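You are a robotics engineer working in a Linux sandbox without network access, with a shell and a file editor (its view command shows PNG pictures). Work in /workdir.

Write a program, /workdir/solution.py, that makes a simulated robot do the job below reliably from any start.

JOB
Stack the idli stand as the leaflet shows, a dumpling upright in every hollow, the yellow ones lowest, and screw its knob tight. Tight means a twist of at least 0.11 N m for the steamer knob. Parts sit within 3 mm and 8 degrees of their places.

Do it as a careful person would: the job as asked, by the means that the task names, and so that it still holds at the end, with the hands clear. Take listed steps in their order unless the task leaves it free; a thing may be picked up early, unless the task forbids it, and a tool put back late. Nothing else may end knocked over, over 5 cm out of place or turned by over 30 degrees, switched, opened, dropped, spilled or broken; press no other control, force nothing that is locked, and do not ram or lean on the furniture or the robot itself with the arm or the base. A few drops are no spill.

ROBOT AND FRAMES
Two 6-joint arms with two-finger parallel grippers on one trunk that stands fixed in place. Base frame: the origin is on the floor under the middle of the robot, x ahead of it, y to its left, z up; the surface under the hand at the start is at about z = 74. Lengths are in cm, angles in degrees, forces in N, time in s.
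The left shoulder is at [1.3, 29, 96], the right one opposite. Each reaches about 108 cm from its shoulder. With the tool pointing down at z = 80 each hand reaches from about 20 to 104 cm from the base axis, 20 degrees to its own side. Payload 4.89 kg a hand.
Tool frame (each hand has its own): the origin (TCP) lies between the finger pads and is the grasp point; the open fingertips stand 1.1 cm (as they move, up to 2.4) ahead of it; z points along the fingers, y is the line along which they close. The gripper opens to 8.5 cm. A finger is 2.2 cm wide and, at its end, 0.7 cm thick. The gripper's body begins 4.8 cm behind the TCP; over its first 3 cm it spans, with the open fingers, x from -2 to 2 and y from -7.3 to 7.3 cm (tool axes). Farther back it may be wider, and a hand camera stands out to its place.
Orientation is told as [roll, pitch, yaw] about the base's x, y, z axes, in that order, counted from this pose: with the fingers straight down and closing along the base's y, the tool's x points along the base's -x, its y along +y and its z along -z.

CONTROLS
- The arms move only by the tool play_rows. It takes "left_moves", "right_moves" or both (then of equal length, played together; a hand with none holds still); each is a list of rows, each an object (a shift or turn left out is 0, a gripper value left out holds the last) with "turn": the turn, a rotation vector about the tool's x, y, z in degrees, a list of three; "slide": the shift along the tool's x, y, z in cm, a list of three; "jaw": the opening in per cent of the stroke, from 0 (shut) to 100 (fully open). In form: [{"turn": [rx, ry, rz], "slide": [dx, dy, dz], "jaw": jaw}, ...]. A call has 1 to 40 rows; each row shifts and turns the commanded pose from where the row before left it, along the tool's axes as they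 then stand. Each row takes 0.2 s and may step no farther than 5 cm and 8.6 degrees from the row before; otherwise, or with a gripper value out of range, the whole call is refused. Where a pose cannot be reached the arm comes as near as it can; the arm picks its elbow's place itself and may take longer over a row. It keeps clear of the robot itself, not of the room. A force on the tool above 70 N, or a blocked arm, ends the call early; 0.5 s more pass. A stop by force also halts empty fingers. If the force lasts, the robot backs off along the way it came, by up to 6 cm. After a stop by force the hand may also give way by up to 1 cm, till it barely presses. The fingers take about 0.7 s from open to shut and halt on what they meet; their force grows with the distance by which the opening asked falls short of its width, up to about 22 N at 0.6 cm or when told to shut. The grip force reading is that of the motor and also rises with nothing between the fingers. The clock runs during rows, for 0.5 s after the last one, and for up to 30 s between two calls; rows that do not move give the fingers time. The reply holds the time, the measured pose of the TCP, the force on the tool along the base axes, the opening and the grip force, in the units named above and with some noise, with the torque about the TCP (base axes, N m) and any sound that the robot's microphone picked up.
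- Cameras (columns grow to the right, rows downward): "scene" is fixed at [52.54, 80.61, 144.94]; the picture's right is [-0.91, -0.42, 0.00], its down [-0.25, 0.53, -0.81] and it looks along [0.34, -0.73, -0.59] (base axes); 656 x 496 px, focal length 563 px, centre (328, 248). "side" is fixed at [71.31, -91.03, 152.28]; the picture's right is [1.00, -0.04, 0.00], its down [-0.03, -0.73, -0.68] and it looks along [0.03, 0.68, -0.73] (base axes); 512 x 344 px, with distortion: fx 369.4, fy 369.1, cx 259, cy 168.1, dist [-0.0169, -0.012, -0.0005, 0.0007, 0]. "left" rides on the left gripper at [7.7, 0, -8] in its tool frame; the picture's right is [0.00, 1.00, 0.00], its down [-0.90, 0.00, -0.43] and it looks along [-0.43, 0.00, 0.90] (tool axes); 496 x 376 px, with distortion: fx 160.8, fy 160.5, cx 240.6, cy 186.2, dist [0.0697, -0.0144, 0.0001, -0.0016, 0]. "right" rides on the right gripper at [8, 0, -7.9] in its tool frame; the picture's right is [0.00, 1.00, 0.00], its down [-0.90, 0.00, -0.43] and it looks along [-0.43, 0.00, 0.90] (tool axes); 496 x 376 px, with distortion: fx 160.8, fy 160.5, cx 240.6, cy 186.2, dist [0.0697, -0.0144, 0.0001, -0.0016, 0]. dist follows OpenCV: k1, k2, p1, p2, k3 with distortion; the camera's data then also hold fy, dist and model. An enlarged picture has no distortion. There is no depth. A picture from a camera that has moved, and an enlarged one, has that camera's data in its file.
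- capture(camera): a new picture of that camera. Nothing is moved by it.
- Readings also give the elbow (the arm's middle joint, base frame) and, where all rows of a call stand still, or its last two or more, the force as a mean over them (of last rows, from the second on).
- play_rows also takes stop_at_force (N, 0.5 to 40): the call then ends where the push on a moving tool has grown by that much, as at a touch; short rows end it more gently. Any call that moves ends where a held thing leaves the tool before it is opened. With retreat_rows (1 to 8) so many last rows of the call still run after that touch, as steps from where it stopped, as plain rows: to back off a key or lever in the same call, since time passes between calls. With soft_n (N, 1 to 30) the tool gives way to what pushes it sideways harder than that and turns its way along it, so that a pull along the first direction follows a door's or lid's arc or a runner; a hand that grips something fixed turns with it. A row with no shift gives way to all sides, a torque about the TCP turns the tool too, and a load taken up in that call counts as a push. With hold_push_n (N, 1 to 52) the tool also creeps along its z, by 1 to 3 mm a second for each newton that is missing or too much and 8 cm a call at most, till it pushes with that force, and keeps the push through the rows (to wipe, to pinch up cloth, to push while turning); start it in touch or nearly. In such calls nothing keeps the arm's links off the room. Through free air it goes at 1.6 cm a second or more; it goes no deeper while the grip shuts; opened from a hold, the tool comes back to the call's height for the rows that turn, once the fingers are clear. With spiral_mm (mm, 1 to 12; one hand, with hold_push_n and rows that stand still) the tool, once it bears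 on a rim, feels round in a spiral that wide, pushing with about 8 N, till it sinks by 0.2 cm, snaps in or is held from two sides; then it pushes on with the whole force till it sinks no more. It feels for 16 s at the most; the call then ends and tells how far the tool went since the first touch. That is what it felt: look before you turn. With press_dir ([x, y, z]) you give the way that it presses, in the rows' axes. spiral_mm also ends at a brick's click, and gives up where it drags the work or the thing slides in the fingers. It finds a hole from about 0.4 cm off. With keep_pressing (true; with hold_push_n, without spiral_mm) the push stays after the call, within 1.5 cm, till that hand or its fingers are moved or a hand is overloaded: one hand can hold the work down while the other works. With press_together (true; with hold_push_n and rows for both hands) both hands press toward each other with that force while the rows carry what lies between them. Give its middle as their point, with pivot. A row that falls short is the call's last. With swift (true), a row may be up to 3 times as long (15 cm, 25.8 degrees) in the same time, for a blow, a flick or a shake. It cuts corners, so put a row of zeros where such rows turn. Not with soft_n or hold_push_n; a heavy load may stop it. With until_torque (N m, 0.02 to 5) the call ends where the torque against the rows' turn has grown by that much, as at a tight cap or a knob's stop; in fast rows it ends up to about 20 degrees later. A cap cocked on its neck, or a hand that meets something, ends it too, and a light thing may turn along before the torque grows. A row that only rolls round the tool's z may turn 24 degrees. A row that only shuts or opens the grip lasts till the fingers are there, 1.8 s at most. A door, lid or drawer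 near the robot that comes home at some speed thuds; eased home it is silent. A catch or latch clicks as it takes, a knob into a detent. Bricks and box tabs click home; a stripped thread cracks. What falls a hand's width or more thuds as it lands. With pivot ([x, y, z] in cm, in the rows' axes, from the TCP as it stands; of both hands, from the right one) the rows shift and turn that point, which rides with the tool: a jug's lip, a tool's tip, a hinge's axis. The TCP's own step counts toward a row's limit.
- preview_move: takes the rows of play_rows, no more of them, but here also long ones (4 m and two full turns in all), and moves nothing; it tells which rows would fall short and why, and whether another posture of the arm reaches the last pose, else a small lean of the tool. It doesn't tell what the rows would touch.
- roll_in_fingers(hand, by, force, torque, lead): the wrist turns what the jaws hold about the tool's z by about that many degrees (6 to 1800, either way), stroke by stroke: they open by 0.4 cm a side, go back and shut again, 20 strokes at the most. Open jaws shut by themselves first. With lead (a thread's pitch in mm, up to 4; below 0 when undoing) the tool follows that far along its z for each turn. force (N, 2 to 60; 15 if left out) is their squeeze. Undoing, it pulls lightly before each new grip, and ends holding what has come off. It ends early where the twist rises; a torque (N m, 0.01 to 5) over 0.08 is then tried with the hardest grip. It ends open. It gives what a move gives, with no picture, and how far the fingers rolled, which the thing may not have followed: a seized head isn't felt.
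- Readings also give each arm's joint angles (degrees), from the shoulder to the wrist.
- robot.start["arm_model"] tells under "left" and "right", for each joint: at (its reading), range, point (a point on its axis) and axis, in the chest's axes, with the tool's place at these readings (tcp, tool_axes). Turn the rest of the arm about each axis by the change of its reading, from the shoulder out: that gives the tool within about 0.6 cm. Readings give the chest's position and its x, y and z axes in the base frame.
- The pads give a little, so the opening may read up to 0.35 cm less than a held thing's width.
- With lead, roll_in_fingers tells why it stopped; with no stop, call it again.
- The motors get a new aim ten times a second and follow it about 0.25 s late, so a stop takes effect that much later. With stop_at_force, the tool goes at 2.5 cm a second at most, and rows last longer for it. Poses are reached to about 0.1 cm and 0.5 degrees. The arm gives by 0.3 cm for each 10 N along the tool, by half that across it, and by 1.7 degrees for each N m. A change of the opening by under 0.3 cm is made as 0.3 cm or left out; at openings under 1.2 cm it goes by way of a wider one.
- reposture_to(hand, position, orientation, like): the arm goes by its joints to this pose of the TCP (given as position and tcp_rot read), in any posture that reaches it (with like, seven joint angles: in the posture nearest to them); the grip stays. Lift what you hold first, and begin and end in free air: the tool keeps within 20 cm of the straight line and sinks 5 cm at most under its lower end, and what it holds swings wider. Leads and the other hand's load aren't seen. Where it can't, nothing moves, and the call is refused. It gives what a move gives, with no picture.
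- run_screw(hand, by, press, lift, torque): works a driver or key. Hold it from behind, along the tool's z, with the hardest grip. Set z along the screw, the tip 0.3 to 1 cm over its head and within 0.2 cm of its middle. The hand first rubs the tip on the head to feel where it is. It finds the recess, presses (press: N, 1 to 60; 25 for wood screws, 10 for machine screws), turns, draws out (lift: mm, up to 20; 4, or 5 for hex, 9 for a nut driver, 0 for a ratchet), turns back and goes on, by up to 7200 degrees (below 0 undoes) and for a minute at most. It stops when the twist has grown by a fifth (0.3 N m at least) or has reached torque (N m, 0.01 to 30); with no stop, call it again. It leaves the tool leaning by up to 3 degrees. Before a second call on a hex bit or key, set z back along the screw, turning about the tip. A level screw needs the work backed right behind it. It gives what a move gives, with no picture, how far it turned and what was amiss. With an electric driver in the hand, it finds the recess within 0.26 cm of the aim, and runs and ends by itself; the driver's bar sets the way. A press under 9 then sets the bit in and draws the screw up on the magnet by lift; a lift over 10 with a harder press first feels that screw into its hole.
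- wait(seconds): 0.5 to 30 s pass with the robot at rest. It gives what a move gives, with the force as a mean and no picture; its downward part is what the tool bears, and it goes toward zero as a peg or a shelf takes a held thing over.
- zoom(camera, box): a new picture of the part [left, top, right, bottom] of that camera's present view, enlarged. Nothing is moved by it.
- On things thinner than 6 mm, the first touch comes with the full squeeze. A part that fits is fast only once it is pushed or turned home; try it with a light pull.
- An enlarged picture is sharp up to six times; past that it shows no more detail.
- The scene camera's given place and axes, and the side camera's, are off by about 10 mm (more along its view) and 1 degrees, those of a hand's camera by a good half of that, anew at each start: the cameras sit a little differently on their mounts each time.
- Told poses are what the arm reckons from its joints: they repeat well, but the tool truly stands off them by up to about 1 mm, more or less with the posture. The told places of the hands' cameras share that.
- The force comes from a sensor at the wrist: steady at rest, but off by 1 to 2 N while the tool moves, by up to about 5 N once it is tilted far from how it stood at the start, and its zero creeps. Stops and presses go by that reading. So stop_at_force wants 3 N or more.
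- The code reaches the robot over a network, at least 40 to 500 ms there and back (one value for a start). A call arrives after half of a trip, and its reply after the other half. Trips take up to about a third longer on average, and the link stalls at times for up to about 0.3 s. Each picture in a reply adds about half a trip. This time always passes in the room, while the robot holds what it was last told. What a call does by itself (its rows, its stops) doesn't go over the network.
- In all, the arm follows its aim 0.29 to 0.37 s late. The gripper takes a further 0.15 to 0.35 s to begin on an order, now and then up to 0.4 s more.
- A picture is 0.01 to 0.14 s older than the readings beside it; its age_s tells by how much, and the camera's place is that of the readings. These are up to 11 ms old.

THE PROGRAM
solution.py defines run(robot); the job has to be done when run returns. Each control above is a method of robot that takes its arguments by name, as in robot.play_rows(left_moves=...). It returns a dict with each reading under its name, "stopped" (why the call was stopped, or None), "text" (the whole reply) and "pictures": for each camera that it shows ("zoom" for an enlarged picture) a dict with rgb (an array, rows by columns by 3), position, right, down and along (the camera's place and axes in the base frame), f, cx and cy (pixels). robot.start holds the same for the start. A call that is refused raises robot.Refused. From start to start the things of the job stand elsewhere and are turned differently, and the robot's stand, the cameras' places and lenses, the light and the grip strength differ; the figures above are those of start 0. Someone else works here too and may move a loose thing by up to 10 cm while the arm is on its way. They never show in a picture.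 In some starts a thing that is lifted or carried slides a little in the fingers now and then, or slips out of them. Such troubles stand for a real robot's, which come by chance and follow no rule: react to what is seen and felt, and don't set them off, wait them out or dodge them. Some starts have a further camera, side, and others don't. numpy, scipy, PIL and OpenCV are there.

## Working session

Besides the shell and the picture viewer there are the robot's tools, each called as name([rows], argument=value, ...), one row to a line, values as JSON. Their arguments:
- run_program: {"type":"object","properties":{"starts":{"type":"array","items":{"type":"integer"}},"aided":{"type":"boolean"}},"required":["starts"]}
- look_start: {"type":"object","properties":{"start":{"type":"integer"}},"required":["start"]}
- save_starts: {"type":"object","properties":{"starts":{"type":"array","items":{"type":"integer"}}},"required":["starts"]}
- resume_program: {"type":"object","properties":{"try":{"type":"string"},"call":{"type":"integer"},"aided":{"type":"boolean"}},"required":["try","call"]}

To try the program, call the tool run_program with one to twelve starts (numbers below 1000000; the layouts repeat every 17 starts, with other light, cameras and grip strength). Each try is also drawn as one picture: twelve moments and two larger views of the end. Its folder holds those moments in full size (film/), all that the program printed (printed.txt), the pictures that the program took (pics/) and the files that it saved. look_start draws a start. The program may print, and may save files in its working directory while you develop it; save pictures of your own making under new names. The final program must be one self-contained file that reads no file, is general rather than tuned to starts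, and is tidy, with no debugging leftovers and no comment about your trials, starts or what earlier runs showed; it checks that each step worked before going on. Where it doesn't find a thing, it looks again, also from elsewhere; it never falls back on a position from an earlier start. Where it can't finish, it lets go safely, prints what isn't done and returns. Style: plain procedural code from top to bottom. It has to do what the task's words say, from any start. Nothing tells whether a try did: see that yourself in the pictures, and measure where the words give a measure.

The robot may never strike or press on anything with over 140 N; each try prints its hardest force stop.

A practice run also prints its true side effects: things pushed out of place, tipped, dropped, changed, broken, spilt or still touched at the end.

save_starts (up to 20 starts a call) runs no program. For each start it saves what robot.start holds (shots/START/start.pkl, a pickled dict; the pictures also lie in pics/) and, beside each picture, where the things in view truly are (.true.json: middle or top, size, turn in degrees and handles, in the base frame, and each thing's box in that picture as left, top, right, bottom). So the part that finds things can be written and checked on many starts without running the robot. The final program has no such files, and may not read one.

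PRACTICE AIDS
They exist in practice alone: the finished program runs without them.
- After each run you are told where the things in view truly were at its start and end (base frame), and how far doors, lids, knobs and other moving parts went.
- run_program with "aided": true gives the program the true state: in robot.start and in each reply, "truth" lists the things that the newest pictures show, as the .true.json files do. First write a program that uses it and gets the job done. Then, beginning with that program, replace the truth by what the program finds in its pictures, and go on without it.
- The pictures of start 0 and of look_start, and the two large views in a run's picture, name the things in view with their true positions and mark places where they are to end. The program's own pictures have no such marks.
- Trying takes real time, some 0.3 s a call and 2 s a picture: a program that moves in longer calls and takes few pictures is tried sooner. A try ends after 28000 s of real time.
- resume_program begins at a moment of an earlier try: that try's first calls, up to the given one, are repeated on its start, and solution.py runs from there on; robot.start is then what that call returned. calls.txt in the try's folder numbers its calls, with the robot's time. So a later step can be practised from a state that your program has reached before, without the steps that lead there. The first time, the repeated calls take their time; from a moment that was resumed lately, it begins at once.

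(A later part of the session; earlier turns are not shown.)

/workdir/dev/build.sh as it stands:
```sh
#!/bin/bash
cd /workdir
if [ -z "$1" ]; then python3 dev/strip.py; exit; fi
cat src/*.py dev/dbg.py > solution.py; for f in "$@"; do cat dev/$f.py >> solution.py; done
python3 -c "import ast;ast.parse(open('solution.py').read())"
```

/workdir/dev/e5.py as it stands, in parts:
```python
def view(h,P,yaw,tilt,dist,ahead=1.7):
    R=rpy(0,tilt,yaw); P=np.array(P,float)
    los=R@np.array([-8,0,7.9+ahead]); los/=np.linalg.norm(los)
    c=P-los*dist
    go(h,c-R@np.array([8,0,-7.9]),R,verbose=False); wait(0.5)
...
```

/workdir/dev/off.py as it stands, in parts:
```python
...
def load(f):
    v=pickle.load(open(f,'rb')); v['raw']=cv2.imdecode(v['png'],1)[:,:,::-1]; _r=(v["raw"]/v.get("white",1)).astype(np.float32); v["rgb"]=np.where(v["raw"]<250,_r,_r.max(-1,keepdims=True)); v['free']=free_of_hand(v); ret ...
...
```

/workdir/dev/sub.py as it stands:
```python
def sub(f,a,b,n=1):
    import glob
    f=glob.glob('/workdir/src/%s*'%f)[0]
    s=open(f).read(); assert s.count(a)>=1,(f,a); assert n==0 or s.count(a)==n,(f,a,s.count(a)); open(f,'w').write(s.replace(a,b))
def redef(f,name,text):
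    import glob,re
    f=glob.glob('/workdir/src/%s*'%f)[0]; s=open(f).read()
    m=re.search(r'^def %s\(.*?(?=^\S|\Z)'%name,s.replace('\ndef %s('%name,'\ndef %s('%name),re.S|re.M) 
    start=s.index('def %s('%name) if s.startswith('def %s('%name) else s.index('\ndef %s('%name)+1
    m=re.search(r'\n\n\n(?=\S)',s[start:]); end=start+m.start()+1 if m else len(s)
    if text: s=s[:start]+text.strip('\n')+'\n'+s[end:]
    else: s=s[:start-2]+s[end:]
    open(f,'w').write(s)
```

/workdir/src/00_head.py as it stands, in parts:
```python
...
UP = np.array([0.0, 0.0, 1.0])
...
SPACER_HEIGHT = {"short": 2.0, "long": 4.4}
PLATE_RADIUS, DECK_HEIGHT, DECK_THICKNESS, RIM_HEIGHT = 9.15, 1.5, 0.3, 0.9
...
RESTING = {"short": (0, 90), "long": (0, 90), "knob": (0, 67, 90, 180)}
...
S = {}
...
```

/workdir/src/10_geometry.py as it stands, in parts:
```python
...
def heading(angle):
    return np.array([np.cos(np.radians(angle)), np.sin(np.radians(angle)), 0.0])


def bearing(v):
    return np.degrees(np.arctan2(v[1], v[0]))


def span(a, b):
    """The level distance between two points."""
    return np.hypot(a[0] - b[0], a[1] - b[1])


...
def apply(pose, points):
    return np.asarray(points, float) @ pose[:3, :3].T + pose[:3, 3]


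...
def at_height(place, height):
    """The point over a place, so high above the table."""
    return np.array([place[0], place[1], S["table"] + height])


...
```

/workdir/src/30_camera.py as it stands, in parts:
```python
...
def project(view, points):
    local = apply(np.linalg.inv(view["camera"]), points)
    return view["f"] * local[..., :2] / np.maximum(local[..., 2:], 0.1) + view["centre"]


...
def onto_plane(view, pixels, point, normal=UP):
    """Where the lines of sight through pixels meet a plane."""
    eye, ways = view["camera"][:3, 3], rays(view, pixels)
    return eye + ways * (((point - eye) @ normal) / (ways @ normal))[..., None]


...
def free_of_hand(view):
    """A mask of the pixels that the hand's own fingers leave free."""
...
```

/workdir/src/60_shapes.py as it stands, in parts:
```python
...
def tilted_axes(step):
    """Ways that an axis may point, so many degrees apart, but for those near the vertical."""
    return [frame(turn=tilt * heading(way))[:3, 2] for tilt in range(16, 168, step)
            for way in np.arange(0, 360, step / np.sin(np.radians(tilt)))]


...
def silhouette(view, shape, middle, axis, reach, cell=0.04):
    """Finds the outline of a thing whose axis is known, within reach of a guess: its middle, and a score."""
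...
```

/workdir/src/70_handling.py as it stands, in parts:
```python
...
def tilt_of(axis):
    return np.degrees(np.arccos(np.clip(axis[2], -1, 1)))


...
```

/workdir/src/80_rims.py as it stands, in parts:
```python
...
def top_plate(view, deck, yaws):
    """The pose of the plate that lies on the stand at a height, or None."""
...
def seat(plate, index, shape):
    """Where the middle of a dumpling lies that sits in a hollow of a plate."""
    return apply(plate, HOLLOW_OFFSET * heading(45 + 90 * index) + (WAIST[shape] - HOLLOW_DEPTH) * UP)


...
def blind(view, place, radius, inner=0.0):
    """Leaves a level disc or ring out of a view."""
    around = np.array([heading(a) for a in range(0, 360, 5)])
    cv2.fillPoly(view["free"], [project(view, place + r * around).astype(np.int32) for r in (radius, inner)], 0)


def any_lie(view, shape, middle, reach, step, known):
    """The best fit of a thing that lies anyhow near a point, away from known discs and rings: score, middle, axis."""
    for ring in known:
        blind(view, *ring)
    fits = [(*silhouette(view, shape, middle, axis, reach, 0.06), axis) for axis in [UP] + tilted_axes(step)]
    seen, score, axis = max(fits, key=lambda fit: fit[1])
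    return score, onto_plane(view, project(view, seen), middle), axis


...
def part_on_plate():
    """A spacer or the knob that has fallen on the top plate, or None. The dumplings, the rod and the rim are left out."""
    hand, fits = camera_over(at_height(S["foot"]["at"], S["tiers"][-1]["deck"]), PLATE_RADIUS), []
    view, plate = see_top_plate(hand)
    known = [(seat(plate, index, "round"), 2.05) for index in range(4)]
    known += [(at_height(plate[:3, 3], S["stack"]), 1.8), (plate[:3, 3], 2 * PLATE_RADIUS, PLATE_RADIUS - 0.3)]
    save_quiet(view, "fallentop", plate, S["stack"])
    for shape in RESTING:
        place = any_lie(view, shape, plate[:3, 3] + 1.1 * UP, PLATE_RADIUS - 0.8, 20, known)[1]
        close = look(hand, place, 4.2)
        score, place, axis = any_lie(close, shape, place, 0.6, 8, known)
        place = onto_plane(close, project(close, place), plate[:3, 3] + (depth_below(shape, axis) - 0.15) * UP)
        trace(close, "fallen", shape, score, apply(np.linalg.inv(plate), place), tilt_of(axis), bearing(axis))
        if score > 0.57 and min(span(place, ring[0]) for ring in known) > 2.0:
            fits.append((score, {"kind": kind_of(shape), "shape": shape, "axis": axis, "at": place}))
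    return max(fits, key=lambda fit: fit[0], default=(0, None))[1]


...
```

```bash
cd /workdir; cat > /tmp/q2.py <<'E'
exec(open('/workdir/dev/off.py').read())
cv2.setNumThreads(1)
part=int(sys.argv[1])
def axes_for(shape,step):
    return [a for a in [UP]+tilted_axes(step) if shape=='knob' or not 0.55<abs(a[2])<0.99 and a[2]>-0.05]
def lie(view,shape,middle,reach,step,known):
    for ring in known: blind(view,*ring)
    fits=[(*silhouette(view,shape,middle,axis,reach,0.06),axis) for axis in axes_for(shape,step)]
    seen,score,axis=max(fits,key=lambda f:f[1])
    return score,onto_plane(view,project(view,seen),middle),axis
jobs=[]
for d in sorted(glob.glob('/workdir/runs/054_*')):
    for name,deck in (('full2',8.2),('full3',12.9)):
        if not os.path.exists(d+'/state_%s.pkl'%name): continue
        st,_=pickle.load(open(d+'/state_%s.pkl'%name,'rb'))
        n=[int(l.split()[0]) for l in open(d+'/log.txt') if 'CHECKPOINT '+name in l][-1]
        f=[f for f in sorted(glob.glob(d+'/v*top_plate.pkl')) if int(os.path.basename(f)[1:4])<n][-1]
        jobs.append((f,st))
for f,st in jobs[part::2]:
    v=load(f); S.update(table=st['table'],foot=st['foot'],tiers=st['tiers'],stack=st['stack'])
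    t=S['tiers'][-1]
    plate=top_plate(v,t['deck'],t['yaw']+np.arange(-6,7,2))
    if plate is None: print(f,'none'); continue
    w=dict(v,free=free_of_hand(v))
    known=[(seat(plate,i,'round'),1.95) for i in range(4)]+[(at_height(plate[:3,3],S['stack']),1.8)]
    out=[]
    for shape in RESTING:
        sc,place,axis=lie(w,shape,plate[:3,3]+1.1*UP,PLATE_RADIUS-0.8,20,known)
        sc,place,axis=lie(w,shape,place,0.6,10,known)
        l=apply(np.linalg.inv(plate),place)
        out.append('%s %.2f r%.1f a%d t%d'%(shape,sc,np.hypot(*l[:2]),bearing(l),tilt_of(axis)))
    print(f[14:],out,flush=True)
E
(python3 /tmp/q2.py 0 > /tmp/q2_0.txt 2>&1 & python3 /tmp/q2.py 1 > /tmp/q2_1.txt 2>&1; wait); cat /tmp/q2_?.txt
```

```text
054_start169/v236_top_plate.pkl ['short 0.37 r6.9 a10 t65', 'long 0.39 r8.6 a122 t86', 'knob 0.35 r4.1 a42 t136']
054_start170/v322_top_plate.pkl ['short 0.42 r7.2 a169 t65', 'long 0.39 r7.3 a-84 t65', 'knob 0.39 r4.4 a54 t126']
054_start171/v261_top_plate.pkl ['short 0.44 r7.2 a169 t65', 'long 0.43 r7.2 a166 t65', 'knob 0.38 r7.2 a-166 t96']
054_start172/v230_top_plate.pkl ['short 0.43 r7.2 a169 t65', 'long 0.39 r7.3 a-105 t65', 'knob 0.36 r5.7 a-49 t126']
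054_start173/v233_top_plate.pkl ['short 0.42 r7.2 a168 t66', 'long 0.48 r7.2 a-171 t76', 'knob 0.41 r7.3 a-171 t136']
054_start174/v223_top_plate.pkl ['short 0.37 r7.1 a170 t86', 'long 0.36 r7.6 a69 t65', 'knob 0.38 r5.5 a94 t106']
054_start175/v215_top_plate.pkl ['short 0.39 r7.2 a169 t86', 'long 0.43 r6.9 a95 t65', 'knob 0.36 r7.2 a173 t156']
054_start176/v270_top_plate.pkl ['short 0.40 r7.2 a169 t75', 'long 0.37 r7.2 a173 t65', 'knob 0.39 r4.4 a130 t126']
054_start177/v236_top_plate.pkl ['short 0.43 r7.4 a167 t86', 'long 0.44 r7.3 a-171 t65', 'knob 0.42 r7.3 a-171 t136']
054_start178/v235_top_plate.pkl ['short 0.42 r7.2 a169 t65', 'long 0.39 r7.1 a-83 t66', 'knob 0.42 r7.1 a-165 t106']
054_start169/v348_top_plate.pkl ['short 0.40 r6.2 a84 t76', 'long 0.45 r7.3 a106 t66', 'knob 0.41 r6.2 a90 t146']
054_start170/v423_top_plate.pkl ['short 0.38 r7.2 a168 t65', 'long 0.43 r7.3 a-71 t66', 'knob 0.39 r4.5 a36 t166']
054_start171/v369_top_plate.pkl ['short 0.40 r7.2 a-79 t76', 'long 0.43 r7.3 a-71 t66', 'knob 0.39 r7.2 a174 t55']
054_start172/v335_top_plate.pkl ['short 0.36 r7.2 a169 t65', 'long 0.51 r9.5 a4 t65', 'knob 0.34 r6.2 a0 t116']
054_start173/v336_top_plate.pkl ['short 0.41 r7.2 a169 t66', 'long 0.50 r7.3 a-170 t65', 'knob 0.44 r6.8 a171 t86']
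054_start174/v343_top_plate.pkl ['short 0.37 r7.3 a168 t65', 'long 0.45 r7.1 a-77 t76', 'knob 0.40 r5.6 a-54 t126']
054_start175/v316_top_plate.pkl ['short 0.39 r7.2 a169 t86', 'long 0.37 r7.3 a114 t65', 'knob 0.35 r6.9 a-97 t65']
054_start176/v368_top_plate.pkl ['short 0.43 r7.4 a167 t86', 'long 0.46 r7.3 a-169 t65', 'knob 0.41 r7.1 a-170 t46']
054_start177/v339_top_plate.pkl ['short 0.41 r7.2 a169 t66', 'long 0.41 r5.9 a-179 t76', 'knob 0.45 r5.5 a1 t86']
054_start178/v341_top_plate.pkl ['short 0.38 r3.9 a-87 t65', 'long 0.44 r7.0 a178 t65', 'knob 0.39 r4.9 a36 t115']
```

```bash
cd /workdir; cat > /tmp/e.py <<'E'
exec(open('/workdir/dev/sub.py').read())
redef('80','blind','''def blind(view, place, radius):
    """Leaves a level disc out of a view."""
    around = np.array([heading(a) for a in range(0, 360, 5)])
    cv2.fillConvexPoly(view["free"], project(view, place + radius * around).astype(np.int32), 0)
''')
redef('80','any_lie','''def any_lie(view, shape, middle, reach, step, known):
    """The best fit of a thing that lies anyhow near a point, away from known discs: score, middle, axis."""
    for place, radius in known:
        blind(view, place, radius)
    axes = [UP] + [axis for axis in tilted_axes(step) if shape not in SPACER_HEIGHT or abs(axis[2]) < 0.4]
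    seen, score, axis = max([(*silhouette(view, shape, middle, axis, reach, 0.06), axis) for axis in axes], key=lambda fit: fit[1])
    return score, onto_plane(view, project(view, seen), middle), axis
''')
sub('80','''    seen, score, axis = max([(*silhouette(view, shape, middle, axis, reach, 0.06), axis) for axis in axes], key=lambda fit: fit[1])
''','''    fits = [(*silhouette(view, shape, middle, axis, reach, 0.06), axis) for axis in axes]
    seen, score, axis = max(fits, key=lambda fit: fit[1])
''')
sub('80','The dumplings, the rod and the rim are left out.','The dumplings and the rod are left out.')
sub('80','''    known = [(seat(plate, index, "round"), 2.05) for index in range(4)]
    known += [(at_height(plate[:3, 3], S["stack"]), 1.8), (plate[:3, 3], 2 * PLATE_RADIUS, PLATE_RADIUS - 0.3)]
''','''    known = [(seat(plate, index, "round"), 2.0) for index in range(4)] + [(at_height(plate[:3, 3], S["stack"]), 1.8)]
''')
sub('80','''        if score > 0.57 and min(span(place, ring[0]) for ring in known) > 2.0:
''','''        if score > 0.58 and span(place, plate[:3, 3]) < PLATE_RADIUS and min(span(place, other) for other, _ in known) > 2.0:
''')
E
python3 /tmp/e.py; dev/build.sh; cat dev/full.py; dev/build.sh full t8 t9
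```

```text
unused top: []
unused in take_stock ['old']
2305 lines; long: []

_see_to=see_to; _set_up=set_up
def see_to(name,*a):
    ok=_see_to(name,*a)
    if ok: checkpoint(name.replace("dumplings of plate ","full").replace(' ','_'))
    return ok
def set_up(robot): _set_up(Counting(robot))
```

resume_program(try="054_start173", call=314)

```text
start 173: the program ran to its end; ended at 1950 s after 858 calls; force stops 0; side effects: none; picture: runs/059_start173/film.png
truly, at the start (base frame, cm): steamer foot middle [91.9, -3.8, 81.9], turned 106.0 degrees; short spacer middle [85.4, -16.4, 75.0], turned 58.0 degrees; steamer plate middle [71.5, 6.8, 75.2], turned -91.0 degrees; round dumpling middle [94.6, -24.1, 75.5], turned 4.0 degrees; round dumpling middle [78.3, -10.8, 75.5], turned 134.0 degrees; round dumpling middle [72.7, -53.2, 75.5], turned 163.0 degrees; round dumpling middle [79.6, -47.8, 76.5], turned 9.0 degrees; long spacer middle [77.1, -19.7, 76.2], turned -168.0 degrees; steamer plate middle [75.8, 35.4, 75.2], turned -67.0 degrees; pointed dumpling middle [99.3, -41.3, 75.8], turned -155.0 degrees; pointed dumpling middle [74.8, -41.5, 76.8], turned 118.0 degrees; pointed dumpling middle [67.8, -33.9, 76.8], turned -59.0 degrees; pointed dumpling middle [82.5, -54.2, 75.8], turned 60.0 degrees; long spacer middle [65.3, -18.9, 76.2], turned -35.0 degrees; steamer plate middle [92.0, 19.0, 75.2], turned -50.0 degrees; pointed dumpling middle [66.0, -53.1, 75.8], turned -165.0 degrees
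truly, at the end (base frame, cm): steamer foot middle [85.9, -7.8, 81.9], turned 105.0 degrees; short spacer middle [66.1, 18.2, 75.0], turned -111.0 degrees; steamer plate middle [85.9, -7.8, 77.2], turned -87.0 degrees; round dumpling middle [82.1, -4.4, 77.8], turned 26.0 degrees; round dumpling middle [90.1, -11.3, 77.8], turned -157.0 degrees; round dumpling middle [89.7, -3.9, 77.8], turned -107.0 degrees; round dumpling middle [82.4, -11.6, 77.8], turned 53.0 degrees; long spacer middle [66.0, 6.4, 74.9], turned 80.0 degrees; steamer plate middle [75.8, 35.4, 75.2], turned -67.0 degrees; pointed dumpling middle [99.3, -41.3, 75.8], turned -155.0 degrees; pointed dumpling middle [74.8, -41.4, 76.8], turned 118.0 degrees; pointed dumpling middle [67.8, -33.8, 76.8], turned -59.0 degrees; pointed dumpling middle [82.5, -54.2, 75.8], turned 60.0 degrees; long spacer middle [66.0, -2.7, 74.9], turned 179.0 degrees; steamer plate middle [92.0, 19.0, 75.2], turned -50.0 degrees; pointed dumpling middle [66.0, -53.1, 75.8], turned -165.0 degrees
0 the left hand does not hold its part
3 the right hand does not hold its part
4 the right hand does not hold its part
4 the right hand does not hold its part
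0 the right hand does not hold its part
0 the right hand does not hold its part
```

```bash
cd /workdir; grep -E "dropped|fallen|FAILED|plate grip|squeeze|put down" runs/059_start173/log.txt | cut -c1-210
```

```text
4 c329 t591 squeeze 0 1.92 23.6
6 c335 t605 dropped 6 -100
19 c382 t673 squeeze 0 3.44 0.4
29 c406 t705 squeeze 0 3.48 0.8
39 c429 t732 squeeze 0 3.44 1.4
49 c453 t764 squeeze 0 3.44 0.6
53 c457 t766 FAILED the left hand does not hold its part 
55 c464 t778 put down 40.00 0.30 [66.    6.   73.95]
68 c508 t843 squeeze 1 3.48 0.7
86 c545 t891 squeeze 0 1.96 23.6
88 c551 t905 dropped 7 180
103 c607 t995 squeeze 0 1.89 24.1
105 c613 t1009 dropped 3 20
118 c665 t1100 squeeze 0 1.85 23.6
120 c672 t1121 dropped 4 100
124 c699 t1164 fallen short 0.47 [6.14 0.48 1.27] 72.00 -155.59
125 c700 t1164 fallen long 0.73 [6.3  0.13 0.98] 96.00 -160.41
126 c701 t1164 fallen knob 0.39 [6.09 0.5  1.39] 80.00 -149.43
127 c701 t1164 plate grip [(0.08, 'left', array([  0.  , -10.  , -70.41]), 4.4), (0.08, 'left', array([  0.  ,  10.  , 109.59]), 4.4)]
129 c706 t1199 squeeze 0 4.40 19.4
132 c713 t1214 put down 50.00 92.87 [66.    6.   73.95]
144 c736 t1243 squeeze 0 3.44 0.4
154 c759 t1274 squeeze 0 3.44 0.7
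164 c782 t1305 squeeze 0 3.44 0.5
168 c786 t1307 FAILED the right hand does not hold its part 
170 c793 t1319 put down 40.00 0.08 [74.   14.   73.95]
183 c838 t1388 squeeze 1 3.44 0.7
201 c875 t1437 squeeze 0 1.85 23.8
203 c881 t1452 dropped 5 -20
207 c908 t1493 fallen short 0.47 [ 1.97 -6.96  1.3 ] 72.00 95.06
208 c909 t1493 fallen long 0.71 [ 1.43 -6.82  1.87] 72.00 95.06
209 c910 t1493 fallen knob 0.41 [ 0.72 -6.99  1.39] 120.00 -80.76
210 c910 t1493 plate grip [(0.17, 'right', array([ -0.  , -30.  ,  95.06]), 2.0), (0.17, 'right', array([ -0.  ,  30.  , -84.94]), 2.0)]
212 c914 t1526 squeeze 0 1.85 16.3
215 c921 t1540 put down -45.00 57.20 [66.   -2.   73.95]
227 c945 t1574 squeeze 0 3.44 0.6
237 c969 t1612 squeeze 0 3.51 1.3
241 c973 t1614 FAILED the right hand does not hold its part 
243 c980 t1628 put down 40.00 0.31 [74.   14.   73.95]
256 c1023 t1687 squeeze 1 3.44 0.8
260 c1027 t1689 FAILED the right hand does not hold its part 
264 c1040 t1715 squeeze 2 1.96 24.1
266 c1047 t1738 dropped 6 -100
268 c1055 t1755 put down 50 0.12 [66.   18.   73.95]
272 c1080 t1796 fallen short 0.69 [-6.38  0.43  1.35] 0.00 0.00
273 c1081 t1796 fallen long 0.60 [-5.97  0.37  3.2 ] 0.00 0.00
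274 c1082 t1796 fallen knob 0.50 [-6.79  0.83  1.79] 48.00 17.65
275 c1082 t1796 plate grip [(-0.81, 'right', array([  0.,   0., 120.]), 2.0), (-0.81, 'right', array([  0.,   0., -60.]), 2.0)]
277 c1086 t1832 squeeze 2 2.00 19.3
280 c1093 t1848 put down 0.10 0.00 [66.   18.   73.95]
292 c1114 t1875 squeeze 2 3.48 0.7
296 c1118 t1877 FAILED the right hand does not hold its part 
298 c1125 t1891 put down 40.00 0.30 [74.   12.   73.95]
311 c1168 t1948 squeeze 3 3.44 0.8
315 c1172 t1950 FAILED the right hand does not hold its part 
```

```bash
cd /workdir; sed -n 1,75p runs/059_start173/log.txt | grep -vE "top plate|carry" | cut -c1-170
```

```text
1 c323 t580 rests [ 77.89 -19.29  75.65] [(0.85, 'long', 0, 3.3), (0.57, 'long', 0, 4.3), (0.44, 'short', 0, 1.4)]
3 c325 t586 sight long [-0.12  0.04  0.  ] 0.89
4 c329 t591 squeeze 0 1.92 23.6
6 c335 t605 dropped 6 -100
7 c359 t644 stock [('fo', array([86., -8.])), ('pl', array([92., 19.])), ('pl', array([76., 36.])), ('kn', array([ 88., -29.])), ('sp', array([ 66., -19.])), ('sp', array
9 c362 t648 set [89.69 -4.1  77.61] [-0.01 -0.35  0.  ] 0.76 True
11 c365 t650 set [82.3  -4.11 77.61] [-0.03 -0.33  0.  ] 0.81 True
13 c368 t652 set [ 82.3  -11.46  77.62] [ 0.   -0.32  0.  ] 0.81 True
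15 c371 t654 set [ 89.67 -11.45  77.62] [ 0.01 -0.33  0.  ] 0.79 True
17 c374 t656 set [82.27 -4.12 77.6 ] [-0.  -0.3  0. ] 0.83 True
18 c377 t666 sight round [-0.17  0.09  0.  ] 0.82
19 c382 t673 squeeze 0 3.44 0.4
20 c383 t673 held dumpling [82.07 -4.32 77.59] [0.01 0.05 0.01] 0.49 1.00 True 3.44
22 c386 t675 held dumpling [82.05 -4.34 82.15] [0.02 0.07 0.01] 0.68 1.00 True 3.44
24 c396 t692 set [82.3  -4.11 77.59] [0.1 0.  0. ] 0.83 True
25 c396 t692 CHECKPOINT d1p1
27 c399 t694 set [ 89.69 -11.44  77.61] [ 0.02 -0.33  0.  ] 0.84 True
28 c401 t698 sight round [-0.05  0.03  0.  ] 0.71
29 c406 t705 squeeze 0 3.48 0.8
30 c407 t705 held dumpling [ 89.74 -11.73  77.63] [0.05 0.08 0.04] 0.57 1.00 True 3.48
32 c410 t707 held dumpling [ 89.81 -11.66  82.11] [ 0.01 -0.    0.01] 0.69 1.00 True 3.48
34 c419 t720 set [ 89.71 -11.43  77.62] [ 0.08 -0.02  0.  ] 0.81 True
35 c419 t720 CHECKPOINT d2p1
37 c422 t722 set [ 82.3  -11.49  77.6 ] [-0.02 -0.31  0.  ] 0.84 True
38 c424 t725 sight round [0.03 0.   0.  ] 0.66
39 c429 t732 squeeze 0 3.44 1.4
40 c430 t732 held dumpling [ 82.26 -11.8   77.63] [0.01 0.12 0.01] 0.56 1.00 True 3.44
42 c433 t734 held dumpling [ 82.39 -11.78  82.1 ] [-0.01 -0.   -0.01] 0.66 1.00 True 3.44
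44 c442 t745 set [ 82.34 -11.53  77.6 ] [-0.15  0.1   0.  ] 0.83 True
45 c442 t745 CHECKPOINT d3p1
47 c445 t747 set [89.62 -4.03 77.58] [ 0.01 -0.35  0.  ] 0.72 True
48 c448 t757 sight round [-0.16  0.09  0.  ] 0.79
49 c453 t764 squeeze 0 3.44 0.6
50 c454 t764 held dumpling [89.42 -4.3  77.58] [-0.01  0.07 -0.01] 0.45 1.00 True 3.44
52 c457 t766 held dumpling [89.29 -4.3  82.01] [ 0.13 -0.03  0.1 ] 0.49 0.95 False 3.40
53 c457 t766 FAILED the left hand does not hold its part 
55 c464 t778 put down 40.00 0.30 [66.    6.   73.95]
56 c485 t811 stock [('fo', array([86., -8.])), ('pl', array([92., 19.])), ('pl', array([76., 36.])), ('kn', array([ 88., -29.])), ('sp', array([ 66., -19.])), ('sp', arra
58 c488 t815 set [89.63 -4.05 77.6 ] [-0.08 -0.32  0.  ] 0.72 True
60 c491 t818 set [82.24 -4.17 77.6 ] [0.09 0.03 0.  ] 0.80 True
62 c494 t820 set [ 82.36 -11.55  77.61] [-0.17  0.07  0.  ] 0.83 True
64 c497 t823 set [ 89.74 -11.4   77.61] [ 0.06 -0.01  0.  ] 0.80 True
66 c500 t826 set [89.6  -4.08 77.6 ] [-0.08 -0.33  0.  ] 0.75 True
67 c503 t836 sight round [-0.18  0.14  0.  ] 0.80
68 c508 t843 squeeze 1 3.48 0.7
69 c509 t843 held dumpling [89.34 -4.26 77.53] [-0.03  0.05 -0.03] 0.50 1.00 True 3.48
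71 c512 t845 held dumpling [89.27 -4.22 81.98] [0.04 0.02 0.03] 0.70 1.00 True 3.48
73 c522 t863 set [89.57 -4.05 77.6 ] [-0.05 -0.01  0.  ] 0.80 True
74 c522 t863 CHECKPOINT d4p1
76 c524 t863 set [89.57 -4.05 77.6 ] [-0.03 -0.01  0.  ] 0.79 True
```

```bash
cd /workdir; dev/build.sh full; rm -rf /tmp/src_bak_060; cp -r src /tmp/src_bak_060; df -h /workdir | tail -1
```

```text
/dev/vda        252G   15G   67G  19% /
```

run_program(starts=[179,180,181,182,183,184,185,186,187,188])

```text
start 179: the program ran to its end; ended at 1424 s after 764 calls; force stops 0; side effects: none; picture: runs/060_start179/film.png
truly, at the start (base frame, cm): steamer foot middle [72.4, -12.2, 81.9], turned -83.0 degrees; short spacer middle [62.3, -2.5, 75.0], turned -16.0 degrees; steamer plate middle [72.0, 12.0, 75.2], turned -90.0 degrees; round dumpling middle [99.5, -26.6, 75.5], turned -15.0 degrees; round dumpling middle [81.1, -40.0, 76.5], turned 163.0 degrees; round dumpling middle [98.7, -2.6, 75.5], turned 64.0 degrees; round dumpling middle [89.9, -0.2, 75.5], turned 133.0 degrees; long spacer middle [60.3, -14.5, 76.2], turned -84.0 degrees; steamer plate middle [78.5, 38.1, 75.2], turned -67.0 degrees; pointed dumpling middle [85.0, -17.1, 75.8], turned -52.0 degrees; pointed dumpling middle [68.3, -55.6, 75.8], turned -49.0 degrees; pointed dumpling middle [61.9, -40.1, 76.8], turned -15.0 degrees; pointed dumpling middle [71.1, -46.3, 76.8], turned -35.0 degrees; long spacer middle [100.9, -13.8, 76.2], turned -106.0 degrees; steamer plate middle [92.0, 19.0, 75.2], turned -50.0 degrees; pointed dumpling middle [95.5, -32.7, 75.8], turned 6.0 degrees
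truly, at the end (base frame, cm): steamer foot middle [72.3, -12.2, 81.9], turned -84.0 degrees; short spacer middle [72.3, -12.2, 87.9], turned 5.0 degrees; steamer plate middle [72.3, -12.3, 77.2], turned -90.0 degrees; round dumpling middle [75.9, -16.0, 77.8], turned 153.0 degrees; round dumpling middle [68.6, -8.5, 77.8], turned -168.0 degrees; round dumpling middle [68.6, -15.9, 77.8], turned 62.0 degrees; round dumpling middle [75.9, -8.6, 77.8], turned -28.0 degrees; long spacer middle [72.4, -12.2, 79.7], turned -101.0 degrees; steamer plate middle [72.3, -12.2, 86.6], turned -92.0 degrees; pointed dumpling middle [76.0, -8.6, 82.8], turned -5.0 degrees; pointed dumpling middle [68.6, -8.3, 87.5], turned -10.0 degrees; pointed dumpling middle [68.7, -8.3, 82.8], turned 93.0 degrees; pointed dumpling middle [76.1, -8.7, 87.5], turned 5.0 degrees; long spacer middle [72.4, -12.2, 84.4], turned -98.0 degrees; steamer plate middle [72.2, -12.2, 81.9], turned -92.0 degrees; pointed dumpling middle [75.7, -16.0, 82.8], turned -165.0 degrees

start 180: the program ran to its end; ended at 1767 s after 878 calls; force stops 0; side effects: none; picture: runs/060_start180/film.png
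truly, at the start (base frame, cm): steamer foot middle [76.6, -7.0, 81.9], turned 100.0 degrees; short spacer middle [89.6, -6.3, 75.0], turned -145.0 degrees; steamer plate middle [72.0, 12.0, 75.2], turned -90.0 degrees; round dumpling middle [73.5, -48.8, 76.5], turned -137.0 degrees; round dumpling middle [91.9, -43.2, 75.5], turned 175.0 degrees; round dumpling middle [87.6, -35.8, 75.5], turned -86.0 degrees; round dumpling middle [62.2, -40.0, 76.5], turned 25.0 degrees; long spacer middle [64.8, -6.4, 76.2], turned 167.0 degrees; steamer plate middle [77.5, 37.2, 75.2], turned -46.0 degrees; pointed dumpling middle [87.0, -28.4, 75.8], turned -98.0 degrees; pointed dumpling middle [79.9, -55.5, 75.8], turned 90.0 degrees; pointed dumpling middle [101.0, -43.0, 75.8], turned 50.0 degrees; pointed dumpling middle [78.1, -18.2, 75.3], turned 9.0 degrees; long spacer middle [86.8, -45.5, 76.2], turned 140.0 degrees; steamer plate middle [92.5, 20.5, 75.2], turned -52.0 degrees; pointed dumpling middle [101.3, -13.3, 75.8], turned 165.0 degrees
truly, at the end (base frame, cm): steamer foot middle [76.6, -7.0, 81.9], turned 99.0 degrees; short spacer middle [76.6, -7.1, 87.9], turned -58.0 degrees; steamer plate middle [76.6, -7.0, 77.2], turned -93.0 degrees; round dumpling middle [80.1, -10.8, 77.8], turned 72.0 degrees; round dumpling middle [73.1, -3.2, 77.8], turned -155.0 degrees; round dumpling middle [80.5, -3.5, 77.8], turned -167.0 degrees; round dumpling middle [72.8, -10.5, 77.8], turned 72.0 degrees; long spacer middle [76.5, -7.0, 79.7], turned 148.0 degrees; steamer plate middle [76.5, -7.1, 86.6], turned -4.0 degrees; pointed dumpling middle [73.1, -3.1, 82.8], turned -77.0 degrees; pointed dumpling middle [72.6, -10.5, 87.5], turned -171.0 degrees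; pointed dumpling middle [79.9, -10.9, 87.5], turned -159.0 degrees; pointed dumpling middle [72.6, -10.4, 82.8], turned 130.0 degrees; long spacer middle [76.6, -7.0, 84.4], turned 178.0 degrees; steamer plate middle [76.5, -7.0, 81.9], turned -93.0 degrees; pointed dumpling middle [80.1, -10.8, 82.8], turned 166.0 degrees
plate 3: the left hand was stopped in row 5 (left hand): the held thing left the tool; the commanded pose is now the measured one

start 181: the program ran to its end; ended at 2075 s after 1067 calls; force stops 0; side effects: none; picture: runs/060_start181/film.png
truly, at the start (base frame, cm): steamer foot middle [94.5, -24.6, 81.9], turned -114.0 degrees; short spacer middle [59.5, -1.0, 75.0], turned -1.0 degrees; steamer plate middle [74.0, 9.3, 75.2], turned -10.0 degrees; round dumpling middle [80.6, -29.9, 76.5], turned 6.0 degrees; round dumpling middle [64.4, -31.8, 76.5], turned -31.0 degrees; round dumpling middle [94.0, -1.7, 75.5], turned 169.0 degrees; round dumpling middle [62.8, -50.1, 75.5], turned -143.0 degrees; long spacer middle [65.1, -5.7, 76.2], turned 120.0 degrees; steamer plate middle [72.1, 35.6, 75.2], turned -90.0 degrees; pointed dumpling middle [75.1, -31.2, 76.8], turned 106.0 degrees; pointed dumpling middle [79.1, -37.6, 76.8], turned 23.0 degrees; pointed dumpling middle [69.8, -15.2, 76.0], turned -156.0 degrees; pointed dumpling middle [75.5, -54.5, 75.8], turned 166.0 degrees; long spacer middle [63.4, -11.2, 76.2], turned -95.0 degrees; steamer plate middle [106.7, 31.0, 75.2], turned -26.0 degrees; pointed dumpling middle [91.4, -47.9, 75.8], turned -64.0 degrees
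truly, at the end (base frame, cm): steamer foot middle [84.4, -11.4, 81.9], turned -112.0 degrees; short spacer middle [84.4, -11.4, 76.2], turned -11.0 degrees; steamer plate middle [84.5, -11.4, 77.2], turned -41.0 degrees; round dumpling middle [84.1, -6.0, 77.8], turned 76.0 degrees; round dumpling middle [79.4, -11.7, 77.8], turned -108.0 degrees; round dumpling middle [84.8, -16.6, 77.8], turned 170.0 degrees; round dumpling middle [89.8, -10.9, 77.8], turned 65.0 degrees; long spacer middle [84.5, -11.4, 79.7], turned 32.0 degrees; steamer plate middle [84.5, -11.5, 86.6], turned -130.0 degrees; pointed dumpling middle [79.3, -11.9, 82.8], turned 138.0 degrees; pointed dumpling middle [89.6, -11.1, 82.8], turned -38.0 degrees; pointed dumpling middle [84.9, -16.6, 82.8], turned -172.0 degrees; pointed dumpling middle [89.6, -11.1, 87.5], turned 14.0 degrees; long spacer middle [84.4, -11.5, 84.4], turned 164.0 degrees; steamer plate middle [84.5, -11.5, 81.9], turned -41.0 degrees; pointed dumpling middle [85.0, -16.6, 87.5], turned -45.0 degrees
room for the stand: a thing is no longer where it was seen
dumplings of plate 2: the right hand does not hold its part
dumplings of plate 3: the right hand does not hold its part

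start 182: the program ran to its end; ended at 1559 s after 807 calls; force stops 0; side effects: none; picture: runs/060_start182/film.png
truly, at the start (base frame, cm): steamer foot middle [85.1, -7.8, 81.9], turned -71.0 degrees; short spacer middle [58.4, 14.4, 75.0], turned 44.0 degrees; steamer plate middle [72.0, 12.0, 75.2], turned -90.0 degrees; round dumpling middle [89.8, -48.9, 75.5], turned -126.0 degrees; round dumpling middle [73.7, -23.0, 76.5], turned 51.0 degrees; round dumpling middle [91.7, -26.3, 75.5], turned 129.0 degrees; round dumpling middle [80.7, -40.2, 76.5], turned -134.0 degrees; long spacer middle [69.0, -16.7, 76.2], turned 11.0 degrees; steamer plate middle [78.7, 37.9, 75.2], turned -46.0 degrees; pointed dumpling middle [70.4, -3.4, 75.8], turned 87.0 degrees; pointed dumpling middle [64.1, -9.5, 75.8], turned 65.0 degrees; pointed dumpling middle [60.1, -33.0, 75.8], turned -165.0 degrees; pointed dumpling middle [93.3, -34.6, 75.8], turned -20.0 degrees; long spacer middle [65.5, -1.5, 76.2], turned 114.0 degrees; steamer plate middle [93.3, 20.7, 75.2], turned -53.0 degrees; pointed dumpling middle [66.7, -39.7, 76.8], turned -153.0 degrees
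truly, at the end (base frame, cm): steamer foot middle [85.2, -7.7, 81.9], turned -72.0 degrees; short spacer middle [85.2, -7.7, 76.2], turned -13.0 degrees; steamer plate middle [85.2, -7.7, 77.2], turned -91.0 degrees; round dumpling middle [88.8, -11.4, 77.8], turned 62.0 degrees; round dumpling middle [89.0, -4.0, 77.8], turned 71.0 degrees; round dumpling middle [81.6, -11.4, 77.8], turned 148.0 degrees; round dumpling middle [81.6, -3.9, 77.8], turned -115.0 degrees; long spacer middle [85.2, -7.7, 79.7], turned -18.0 degrees; steamer plate middle [85.2, -7.6, 86.6], turned -90.0 degrees; pointed dumpling middle [88.9, -4.0, 82.8], turned 157.0 degrees; pointed dumpling middle [81.4, -11.4, 82.8], turned 46.0 degrees; pointed dumpling middle [88.9, -4.0, 87.5], turned -136.0 degrees; pointed dumpling middle [81.6, -3.9, 82.8], turned 10.0 degrees; long spacer middle [85.1, -7.7, 84.4], turned 92.0 degrees; steamer plate middle [85.2, -7.7, 81.9], turned -91.0 degrees; pointed dumpling middle [81.6, -11.4, 87.5], turned -163.0 degrees

start 183: the program ran to its end; ended at 1604 s after 846 calls; force stops 0; side effects: none; picture: runs/060_start183/film.png
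truly, at the start (base frame, cm): steamer foot middle [84.4, 4.5, 81.9], turned -90.0 degrees; short spacer middle [73.3, -0.2, 75.0], turned 162.0 degrees; steamer plate middle [72.6, 24.1, 75.2], turned -1.0 degrees; round dumpling middle [60.2, -27.3, 75.5], turned -163.0 degrees; round dumpling middle [60.3, -35.3, 75.5], turned 176.0 degrees; round dumpling middle [95.5, 3.2, 75.5], turned 167.0 degrees; round dumpling middle [69.9, 5.8, 75.5], turned 58.0 degrees; long spacer middle [95.5, -8.2, 76.2], turned -170.0 degrees; steamer plate middle [75.0, 47.3, 75.2], turned -6.0 degrees; pointed dumpling middle [72.5, -44.6, 75.8], turned -2.0 degrees; pointed dumpling middle [100.9, -28.5, 75.8], turned -167.0 degrees; pointed dumpling middle [77.2, -33.4, 76.8], turned 176.0 degrees; pointed dumpling middle [88.0, -14.2, 75.8], turned 2.0 degrees; long spacer middle [63.6, -1.8, 76.2], turned 82.0 degrees; steamer plate middle [107.5, 31.8, 75.2], turned 4.0 degrees; pointed dumpling middle [94.8, -40.1, 75.8], turned 166.0 degrees
truly, at the end (base frame, cm): steamer foot middle [84.6, 4.7, 81.9], turned -89.0 degrees; short spacer middle [84.6, 4.7, 76.2], turned -127.0 degrees; steamer plate middle [84.6, 4.6, 77.2], turned 1.0 degrees; round dumpling middle [80.9, 8.2, 77.8], turned -151.0 degrees; round dumpling middle [88.4, 1.0, 77.8], turned -83.0 degrees; round dumpling middle [80.9, 0.9, 77.8], turned 79.0 degrees; round dumpling middle [88.2, 8.4, 77.8], turned 60.0 degrees; long spacer middle [84.6, 4.7, 79.7], turned -162.0 degrees; steamer plate middle [84.6, 4.6, 86.6], turned 2.0 degrees; pointed dumpling middle [88.3, 1.0, 87.5], turned -20.0 degrees; pointed dumpling middle [80.9, 8.2, 82.8], turned -135.0 degrees; pointed dumpling middle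 [88.0, 8.4, 87.5], turned 107.0 degrees; pointed dumpling middle [88.3, 8.4, 82.8], turned -97.0 degrees; long spacer middle [84.6, 4.7, 84.4], turned 3.0 degrees; steamer plate middle [84.6, 4.7, 81.9], turned 1.0 degrees; pointed dumpling middle [80.8, 8.1, 87.5], turned -152.0 degrees

start 184: the program ran to its end; ended at 1535 s after 757 calls; force stops 0; side effects: none; picture: runs/060_start184/film.png
truly, at the start (base frame, cm): steamer foot middle [82.0, -3.0, 81.9], turned -90.0 degrees; short spacer middle [77.0, -13.1, 75.0], turned 34.0 degrees; steamer plate middle [70.5, 15.6, 75.2], turned -81.0 degrees; round dumpling middle [73.7, -51.7, 75.5], turned 129.0 degrees; round dumpling middle [67.6, 0.9, 75.5], turned -121.0 degrees; round dumpling middle [97.1, -12.0, 75.5], turned 84.0 degrees; round dumpling middle [65.2, -18.1, 76.5], turned -35.0 degrees; long spacer middle [70.4, -5.9, 76.2], turned 140.0 degrees; steamer plate middle [76.0, 40.4, 75.2], turned -68.0 degrees; pointed dumpling middle [72.8, -32.9, 76.8], turned 5.0 degrees; pointed dumpling middle [96.2, -1.0, 75.8], turned 145.0 degrees; pointed dumpling middle [60.2, -26.9, 75.8], turned 97.0 degrees; pointed dumpling middle [89.7, -26.9, 75.8], turned -47.0 degrees; long spacer middle [84.8, 8.3, 76.2], turned 72.0 degrees; steamer plate middle [92.2, 25.7, 75.2], turned -49.0 degrees; pointed dumpling middle [89.2, -14.0, 75.8], turned 26.0 degrees
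truly, at the end (base frame, cm): steamer foot middle [82.0, -3.0, 81.9], turned -90.0 degrees; short spacer middle [82.0, -3.0, 76.2], turned 6.0 degrees; steamer plate middle [82.0, -3.0, 77.2], turned -82.0 degrees; round dumpling middle [86.1, -6.1, 77.8], turned -21.0 degrees; round dumpling middle [85.2, 1.2, 77.8], turned 138.0 degrees; round dumpling middle [79.0, -7.2, 77.8], turned 81.0 degrees; round dumpling middle [77.9, 0.1, 77.8], turned 134.0 degrees; long spacer middle [82.0, -3.0, 79.7], turned 137.0 degrees; steamer plate middle [82.0, -3.0, 86.6], turned -83.0 degrees; pointed dumpling middle [85.2, 1.1, 87.5], turned 174.0 degrees; pointed dumpling middle [77.9, 0.2, 87.5], turned -175.0 degrees; pointed dumpling middle [78.8, -7.1, 87.5], turned 46.0 degrees; pointed dumpling middle [78.8, -7.1, 82.8], turned -11.0 degrees; long spacer middle [82.0, -3.0, 84.4], turned 67.0 degrees; steamer plate middle [82.0, -2.9, 81.9], turned -83.0 degrees; pointed dumpling middle [85.2, 1.1, 82.8], turned -136.0 degrees

start 185: the program ran to its end; ended at 1722 s after 796 calls; force stops 0; side effects: none; picture: runs/060_start185/film.png
truly, at the start (base frame, cm): steamer foot middle [83.2, -9.3, 81.9], turned -83.0 degrees; short spacer middle [72.5, -4.5, 75.0], turned 157.0 degrees; steamer plate middle [72.0, 12.0, 75.2], turned -90.0 degrees; round dumpling middle [94.2, -13.5, 75.5], turned 11.0 degrees; round dumpling middle [95.8, -6.3, 75.5], turned 65.0 degrees; round dumpling middle [65.8, -4.5, 75.5], turned -126.0 degrees; round dumpling middle [71.8, -32.0, 76.5], turned -9.0 degrees; long spacer middle [59.4, 15.2, 76.2], turned -44.0 degrees; steamer plate middle [79.9, 37.7, 75.2], turned -59.0 degrees; pointed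 dumpling middle [90.6, -34.3, 75.8], turned 176.0 degrees; pointed dumpling middle [95.3, -40.5, 75.8], turned -11.0 degrees; pointed dumpling middle [78.6, -30.3, 76.8], turned -109.0 degrees; pointed dumpling middle [85.8, -57.8, 75.8], turned -26.0 degrees; long spacer middle [64.2, -10.0, 76.2], turned -87.0 degrees; steamer plate middle [92.6, 14.4, 75.2], turned -53.0 degrees; pointed dumpling middle [104.8, -53.5, 75.8], turned 149.0 degrees
truly, at the end (base frame, cm): steamer foot middle [83.3, -9.4, 81.9], turned -83.0 degrees; short spacer middle [83.3, -9.4, 87.9], turned 145.0 degrees; steamer plate middle [83.3, -9.5, 77.2], turned -90.0 degrees; round dumpling middle [87.0, -5.8, 77.8], turned -148.0 degrees; round dumpling middle [87.0, -13.2, 77.8], turned -176.0 degrees; round dumpling middle [79.7, -13.2, 77.8], turned -88.0 degrees; round dumpling middle [79.6, -5.8, 77.8], turned 9.0 degrees; long spacer middle [83.3, -9.5, 84.4], turned 67.0 degrees; steamer plate middle [83.4, -9.5, 86.6], turned -90.0 degrees; pointed dumpling middle [79.5, -13.1, 82.8], turned -146.0 degrees; pointed dumpling middle [79.7, -13.1, 87.5], turned 20.0 degrees; pointed dumpling middle [87.1, -5.8, 82.8], turned 72.0 degrees; pointed dumpling middle [79.7, -5.8, 87.5], turned 23.0 degrees; long spacer middle [83.3, -9.4, 79.7], turned 178.0 degrees; steamer plate middle [83.3, -9.5, 81.9], turned -90.0 degrees; pointed dumpling middle [87.1, -13.2, 87.5], turned -159.0 degrees
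room for the stand: the right hand was stopped in row 1 (right hand): the held thing left the tool; the commanded pose is now the measured one

start 186: the program ran to its end; ended at 1587 s after 809 calls; force stops 0; side effects: none; picture: runs/060_start186/film.png
truly, at the start (base frame, cm): steamer foot middle [83.7, 1.5, 81.9], turned -57.0 degrees; short spacer middle [71.7, -6.1, 75.0], turned -18.0 degrees; steamer plate middle [77.0, 22.0, 75.2], turned -90.0 degrees; round dumpling middle [102.3, -3.4, 75.5], turned -134.0 degrees; round dumpling middle [70.7, -15.3, 76.5], turned -58.0 degrees; round dumpling middle [105.2, -28.0, 75.5], turned 111.0 degrees; round dumpling middle [107.7, -35.6, 75.5], turned -84.0 degrees; long spacer middle [67.2, -6.8, 76.2], turned -18.0 degrees; steamer plate middle [80.7, 48.2, 75.2], turned -62.0 degrees; pointed dumpling middle [96.2, -11.9, 75.8], turned -71.0 degrees; pointed dumpling middle [101.2, 8.9, 75.8], turned 60.0 degrees; pointed dumpling middle [69.8, -22.2, 76.8], turned 34.0 degrees; pointed dumpling middle [79.2, -45.9, 75.8], turned -84.0 degrees; long spacer middle [71.7, 3.4, 76.2], turned 42.0 degrees; steamer plate middle [97.3, 30.2, 75.2], turned -46.0 degrees; pointed dumpling middle [68.2, -30.0, 76.8], turned -147.0 degrees
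truly, at the end (base frame, cm): steamer foot middle [83.6, 1.4, 81.9], turned -54.0 degrees; short spacer middle [83.6, 1.4, 76.2], turned -86.0 degrees; steamer plate middle [83.6, 1.4, 77.2], turned -89.0 degrees; round dumpling middle [87.1, 5.2, 77.8], turned 107.0 degrees; round dumpling middle [79.8, -2.3, 77.8], turned -136.0 degrees; round dumpling middle [79.9, 5.0, 77.8], turned 134.0 degrees; round dumpling middle [87.4, -2.1, 77.8], turned 36.0 degrees; long spacer middle [83.6, 1.4, 84.4], turned 26.0 degrees; steamer plate middle [83.6, 1.4, 86.6], turned -92.0 degrees; pointed dumpling middle [87.2, 5.2, 82.8], turned 137.0 degrees; pointed dumpling middle [79.9, -2.3, 82.8], turned 162.0 degrees; pointed dumpling middle [87.3, -2.2, 82.8], turned 35.0 degrees; pointed dumpling middle [80.0, 5.3, 87.5], turned -5.0 degrees; long spacer middle [83.6, 1.4, 79.7], turned 18.0 degrees; steamer plate middle [83.6, 1.4, 81.9], turned -89.0 degrees; pointed dumpling middle [87.4, 5.0, 87.5], turned 143.0 degrees

start 187: the program ran to its end; ended at 2382 s after 1067 calls; force stops 0; side effects: none; picture: runs/060_start187/film.png
truly, at the start (base frame, cm): steamer foot middle [86.6, -7.2, 81.9], turned 18.0 degrees; short spacer middle [70.5, -18.5, 75.0], turned -94.0 degrees; steamer plate middle [72.0, 12.0, 75.2], turned -90.0 degrees; round dumpling middle [98.2, -28.6, 75.5], turned 39.0 degrees; round dumpling middle [72.6, -57.6, 75.5], turned 130.0 degrees; round dumpling middle [81.9, -19.3, 75.5], turned 109.0 degrees; round dumpling middle [65.6, -43.8, 76.5], turned -2.0 degrees; long spacer middle [68.5, -12.4, 76.2], turned -59.0 degrees; steamer plate middle [83.3, 35.9, 75.2], turned -42.0 degrees; pointed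 dumpling middle [63.9, -57.3, 75.8], turned -39.0 degrees; pointed dumpling middle [74.4, -10.6, 75.8], turned 70.0 degrees; pointed dumpling middle [89.9, -43.9, 75.8], turned 61.0 degrees; pointed dumpling middle [96.1, -21.8, 75.8], turned -81.0 degrees; long spacer middle [74.6, -5.1, 76.2], turned -52.0 degrees; steamer plate middle [92.0, 19.0, 75.2], turned -50.0 degrees; pointed dumpling middle [100.6, -35.7, 75.8], turned 7.0 degrees
truly, at the end (base frame, cm): steamer foot middle [86.4, -7.2, 81.9], turned 15.0 degrees; short spacer middle [86.4, -7.2, 76.2], turned -27.0 degrees; steamer plate middle [86.3, -7.2, 77.2], turned -94.0 degrees; round dumpling middle [82.4, -10.6, 77.8], turned 25.0 degrees; round dumpling middle [89.7, -11.2, 77.8], turned 5.0 degrees; round dumpling middle [90.4, -3.8, 77.8], turned -14.0 degrees; round dumpling middle [82.9, -3.3, 77.8], turned 34.0 degrees; long spacer middle [86.4, -7.2, 84.4], turned -32.0 degrees; steamer plate middle [86.4, -7.2, 86.6], turned -6.0 degrees; pointed dumpling middle [90.4, -3.9, 87.5], turned -114.0 degrees; pointed dumpling middle [90.5, -3.8, 82.8], turned -123.0 degrees; pointed dumpling middle [83.1, -3.1, 87.5], turned 17.0 degrees; pointed dumpling middle [82.4, -10.4, 82.8], turned -6.0 degrees; long spacer middle [86.4, -7.2, 79.7], turned -62.0 degrees; steamer plate middle [86.4, -7.2, 81.9], turned -96.0 degrees; pointed dumpling middle [89.7, -11.3, 82.8], turned 152.0 degrees
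spacer 1: a thing is no longer where it was seen
plate 3: the left hand was stopped in row 5 (left hand): the held thing left the tool; the commanded pose is now the measured one
spacer 4: the right hand was stopped in row 15 (right hand): the held thing left the tool; the commanded pose is now the measured one
knob: the right hand was stopped in row 29 (right hand): the held thing left the tool; the commanded pose is now the measured one

start 188: the program ran to its end; ended at 1872 s after 868 calls; force stops 0; side effects: none; picture: runs/060_start188/film.png
truly, at the start (base frame, cm): steamer foot middle [88.2, -2.8, 81.9], turned 175.0 degrees; short spacer middle [102.4, -15.0, 75.0], turned 132.0 degrees; steamer plate middle [72.0, 17.0, 75.2], turned -90.0 degrees; round dumpling middle [75.7, 3.7, 75.5], turned 145.0 degrees; round dumpling middle [75.6, -8.4, 75.5], turned 70.0 degrees; round dumpling middle [99.7, -8.0, 75.5], turned 38.0 degrees; round dumpling middle [73.9, -31.6, 76.5], turned 105.0 degrees; long spacer middle [64.9, -9.2, 76.2], turned -176.0 degrees; steamer plate middle [76.8, 41.2, 75.2], turned -95.0 degrees; pointed dumpling middle [81.9, -29.2, 76.8], turned 145.0 degrees; pointed dumpling middle [91.6, -28.4, 75.8], turned -108.0 degrees; pointed dumpling middle [69.9, -37.4, 76.8], turned -154.0 degrees; pointed dumpling middle [108.5, -37.5, 75.8], turned 1.0 degrees; long spacer middle [66.7, 4.3, 76.2], turned -98.0 degrees; steamer plate middle [92.0, 24.0, 75.2], turned -50.0 degrees; pointed dumpling middle [81.9, -51.6, 75.8], turned -156.0 degrees
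truly, at the end (base frame, cm): steamer foot middle [84.9, -6.2, 81.9], turned 175.0 degrees; short spacer middle [84.9, -6.2, 76.2], turned 100.0 degrees; steamer plate middle [84.8, -6.2, 77.2], turned -91.0 degrees; round dumpling middle [88.5, -2.7, 77.8], turned 173.0 degrees; round dumpling middle [88.4, -10.0, 77.8], turned 61.0 degrees; round dumpling middle [81.1, -9.8, 77.8], turned 157.0 degrees; round dumpling middle [81.3, -2.4, 77.8], turned -137.0 degrees; long spacer middle [84.8, -6.1, 79.7], turned 122.0 degrees; steamer plate middle [84.8, -6.2, 86.6], turned -90.0 degrees; pointed dumpling middle [81.1, -2.5, 82.8], turned -34.0 degrees; pointed dumpling middle [81.1, -10.0, 82.8], turned -98.0 degrees; pointed dumpling middle [88.5, -9.8, 82.8], turned -6.0 degrees; pointed dumpling middle [88.5, -2.6, 87.5], turned -21.0 degrees; long spacer middle [84.8, -6.2, 84.4], turned -73.0 degrees; steamer plate middle [84.8, -6.2, 81.9], turned -90.0 degrees; pointed dumpling middle [81.2, -2.6, 87.5], turned -88.0 degrees
spacer 1: a thing is no longer where it was seen
```

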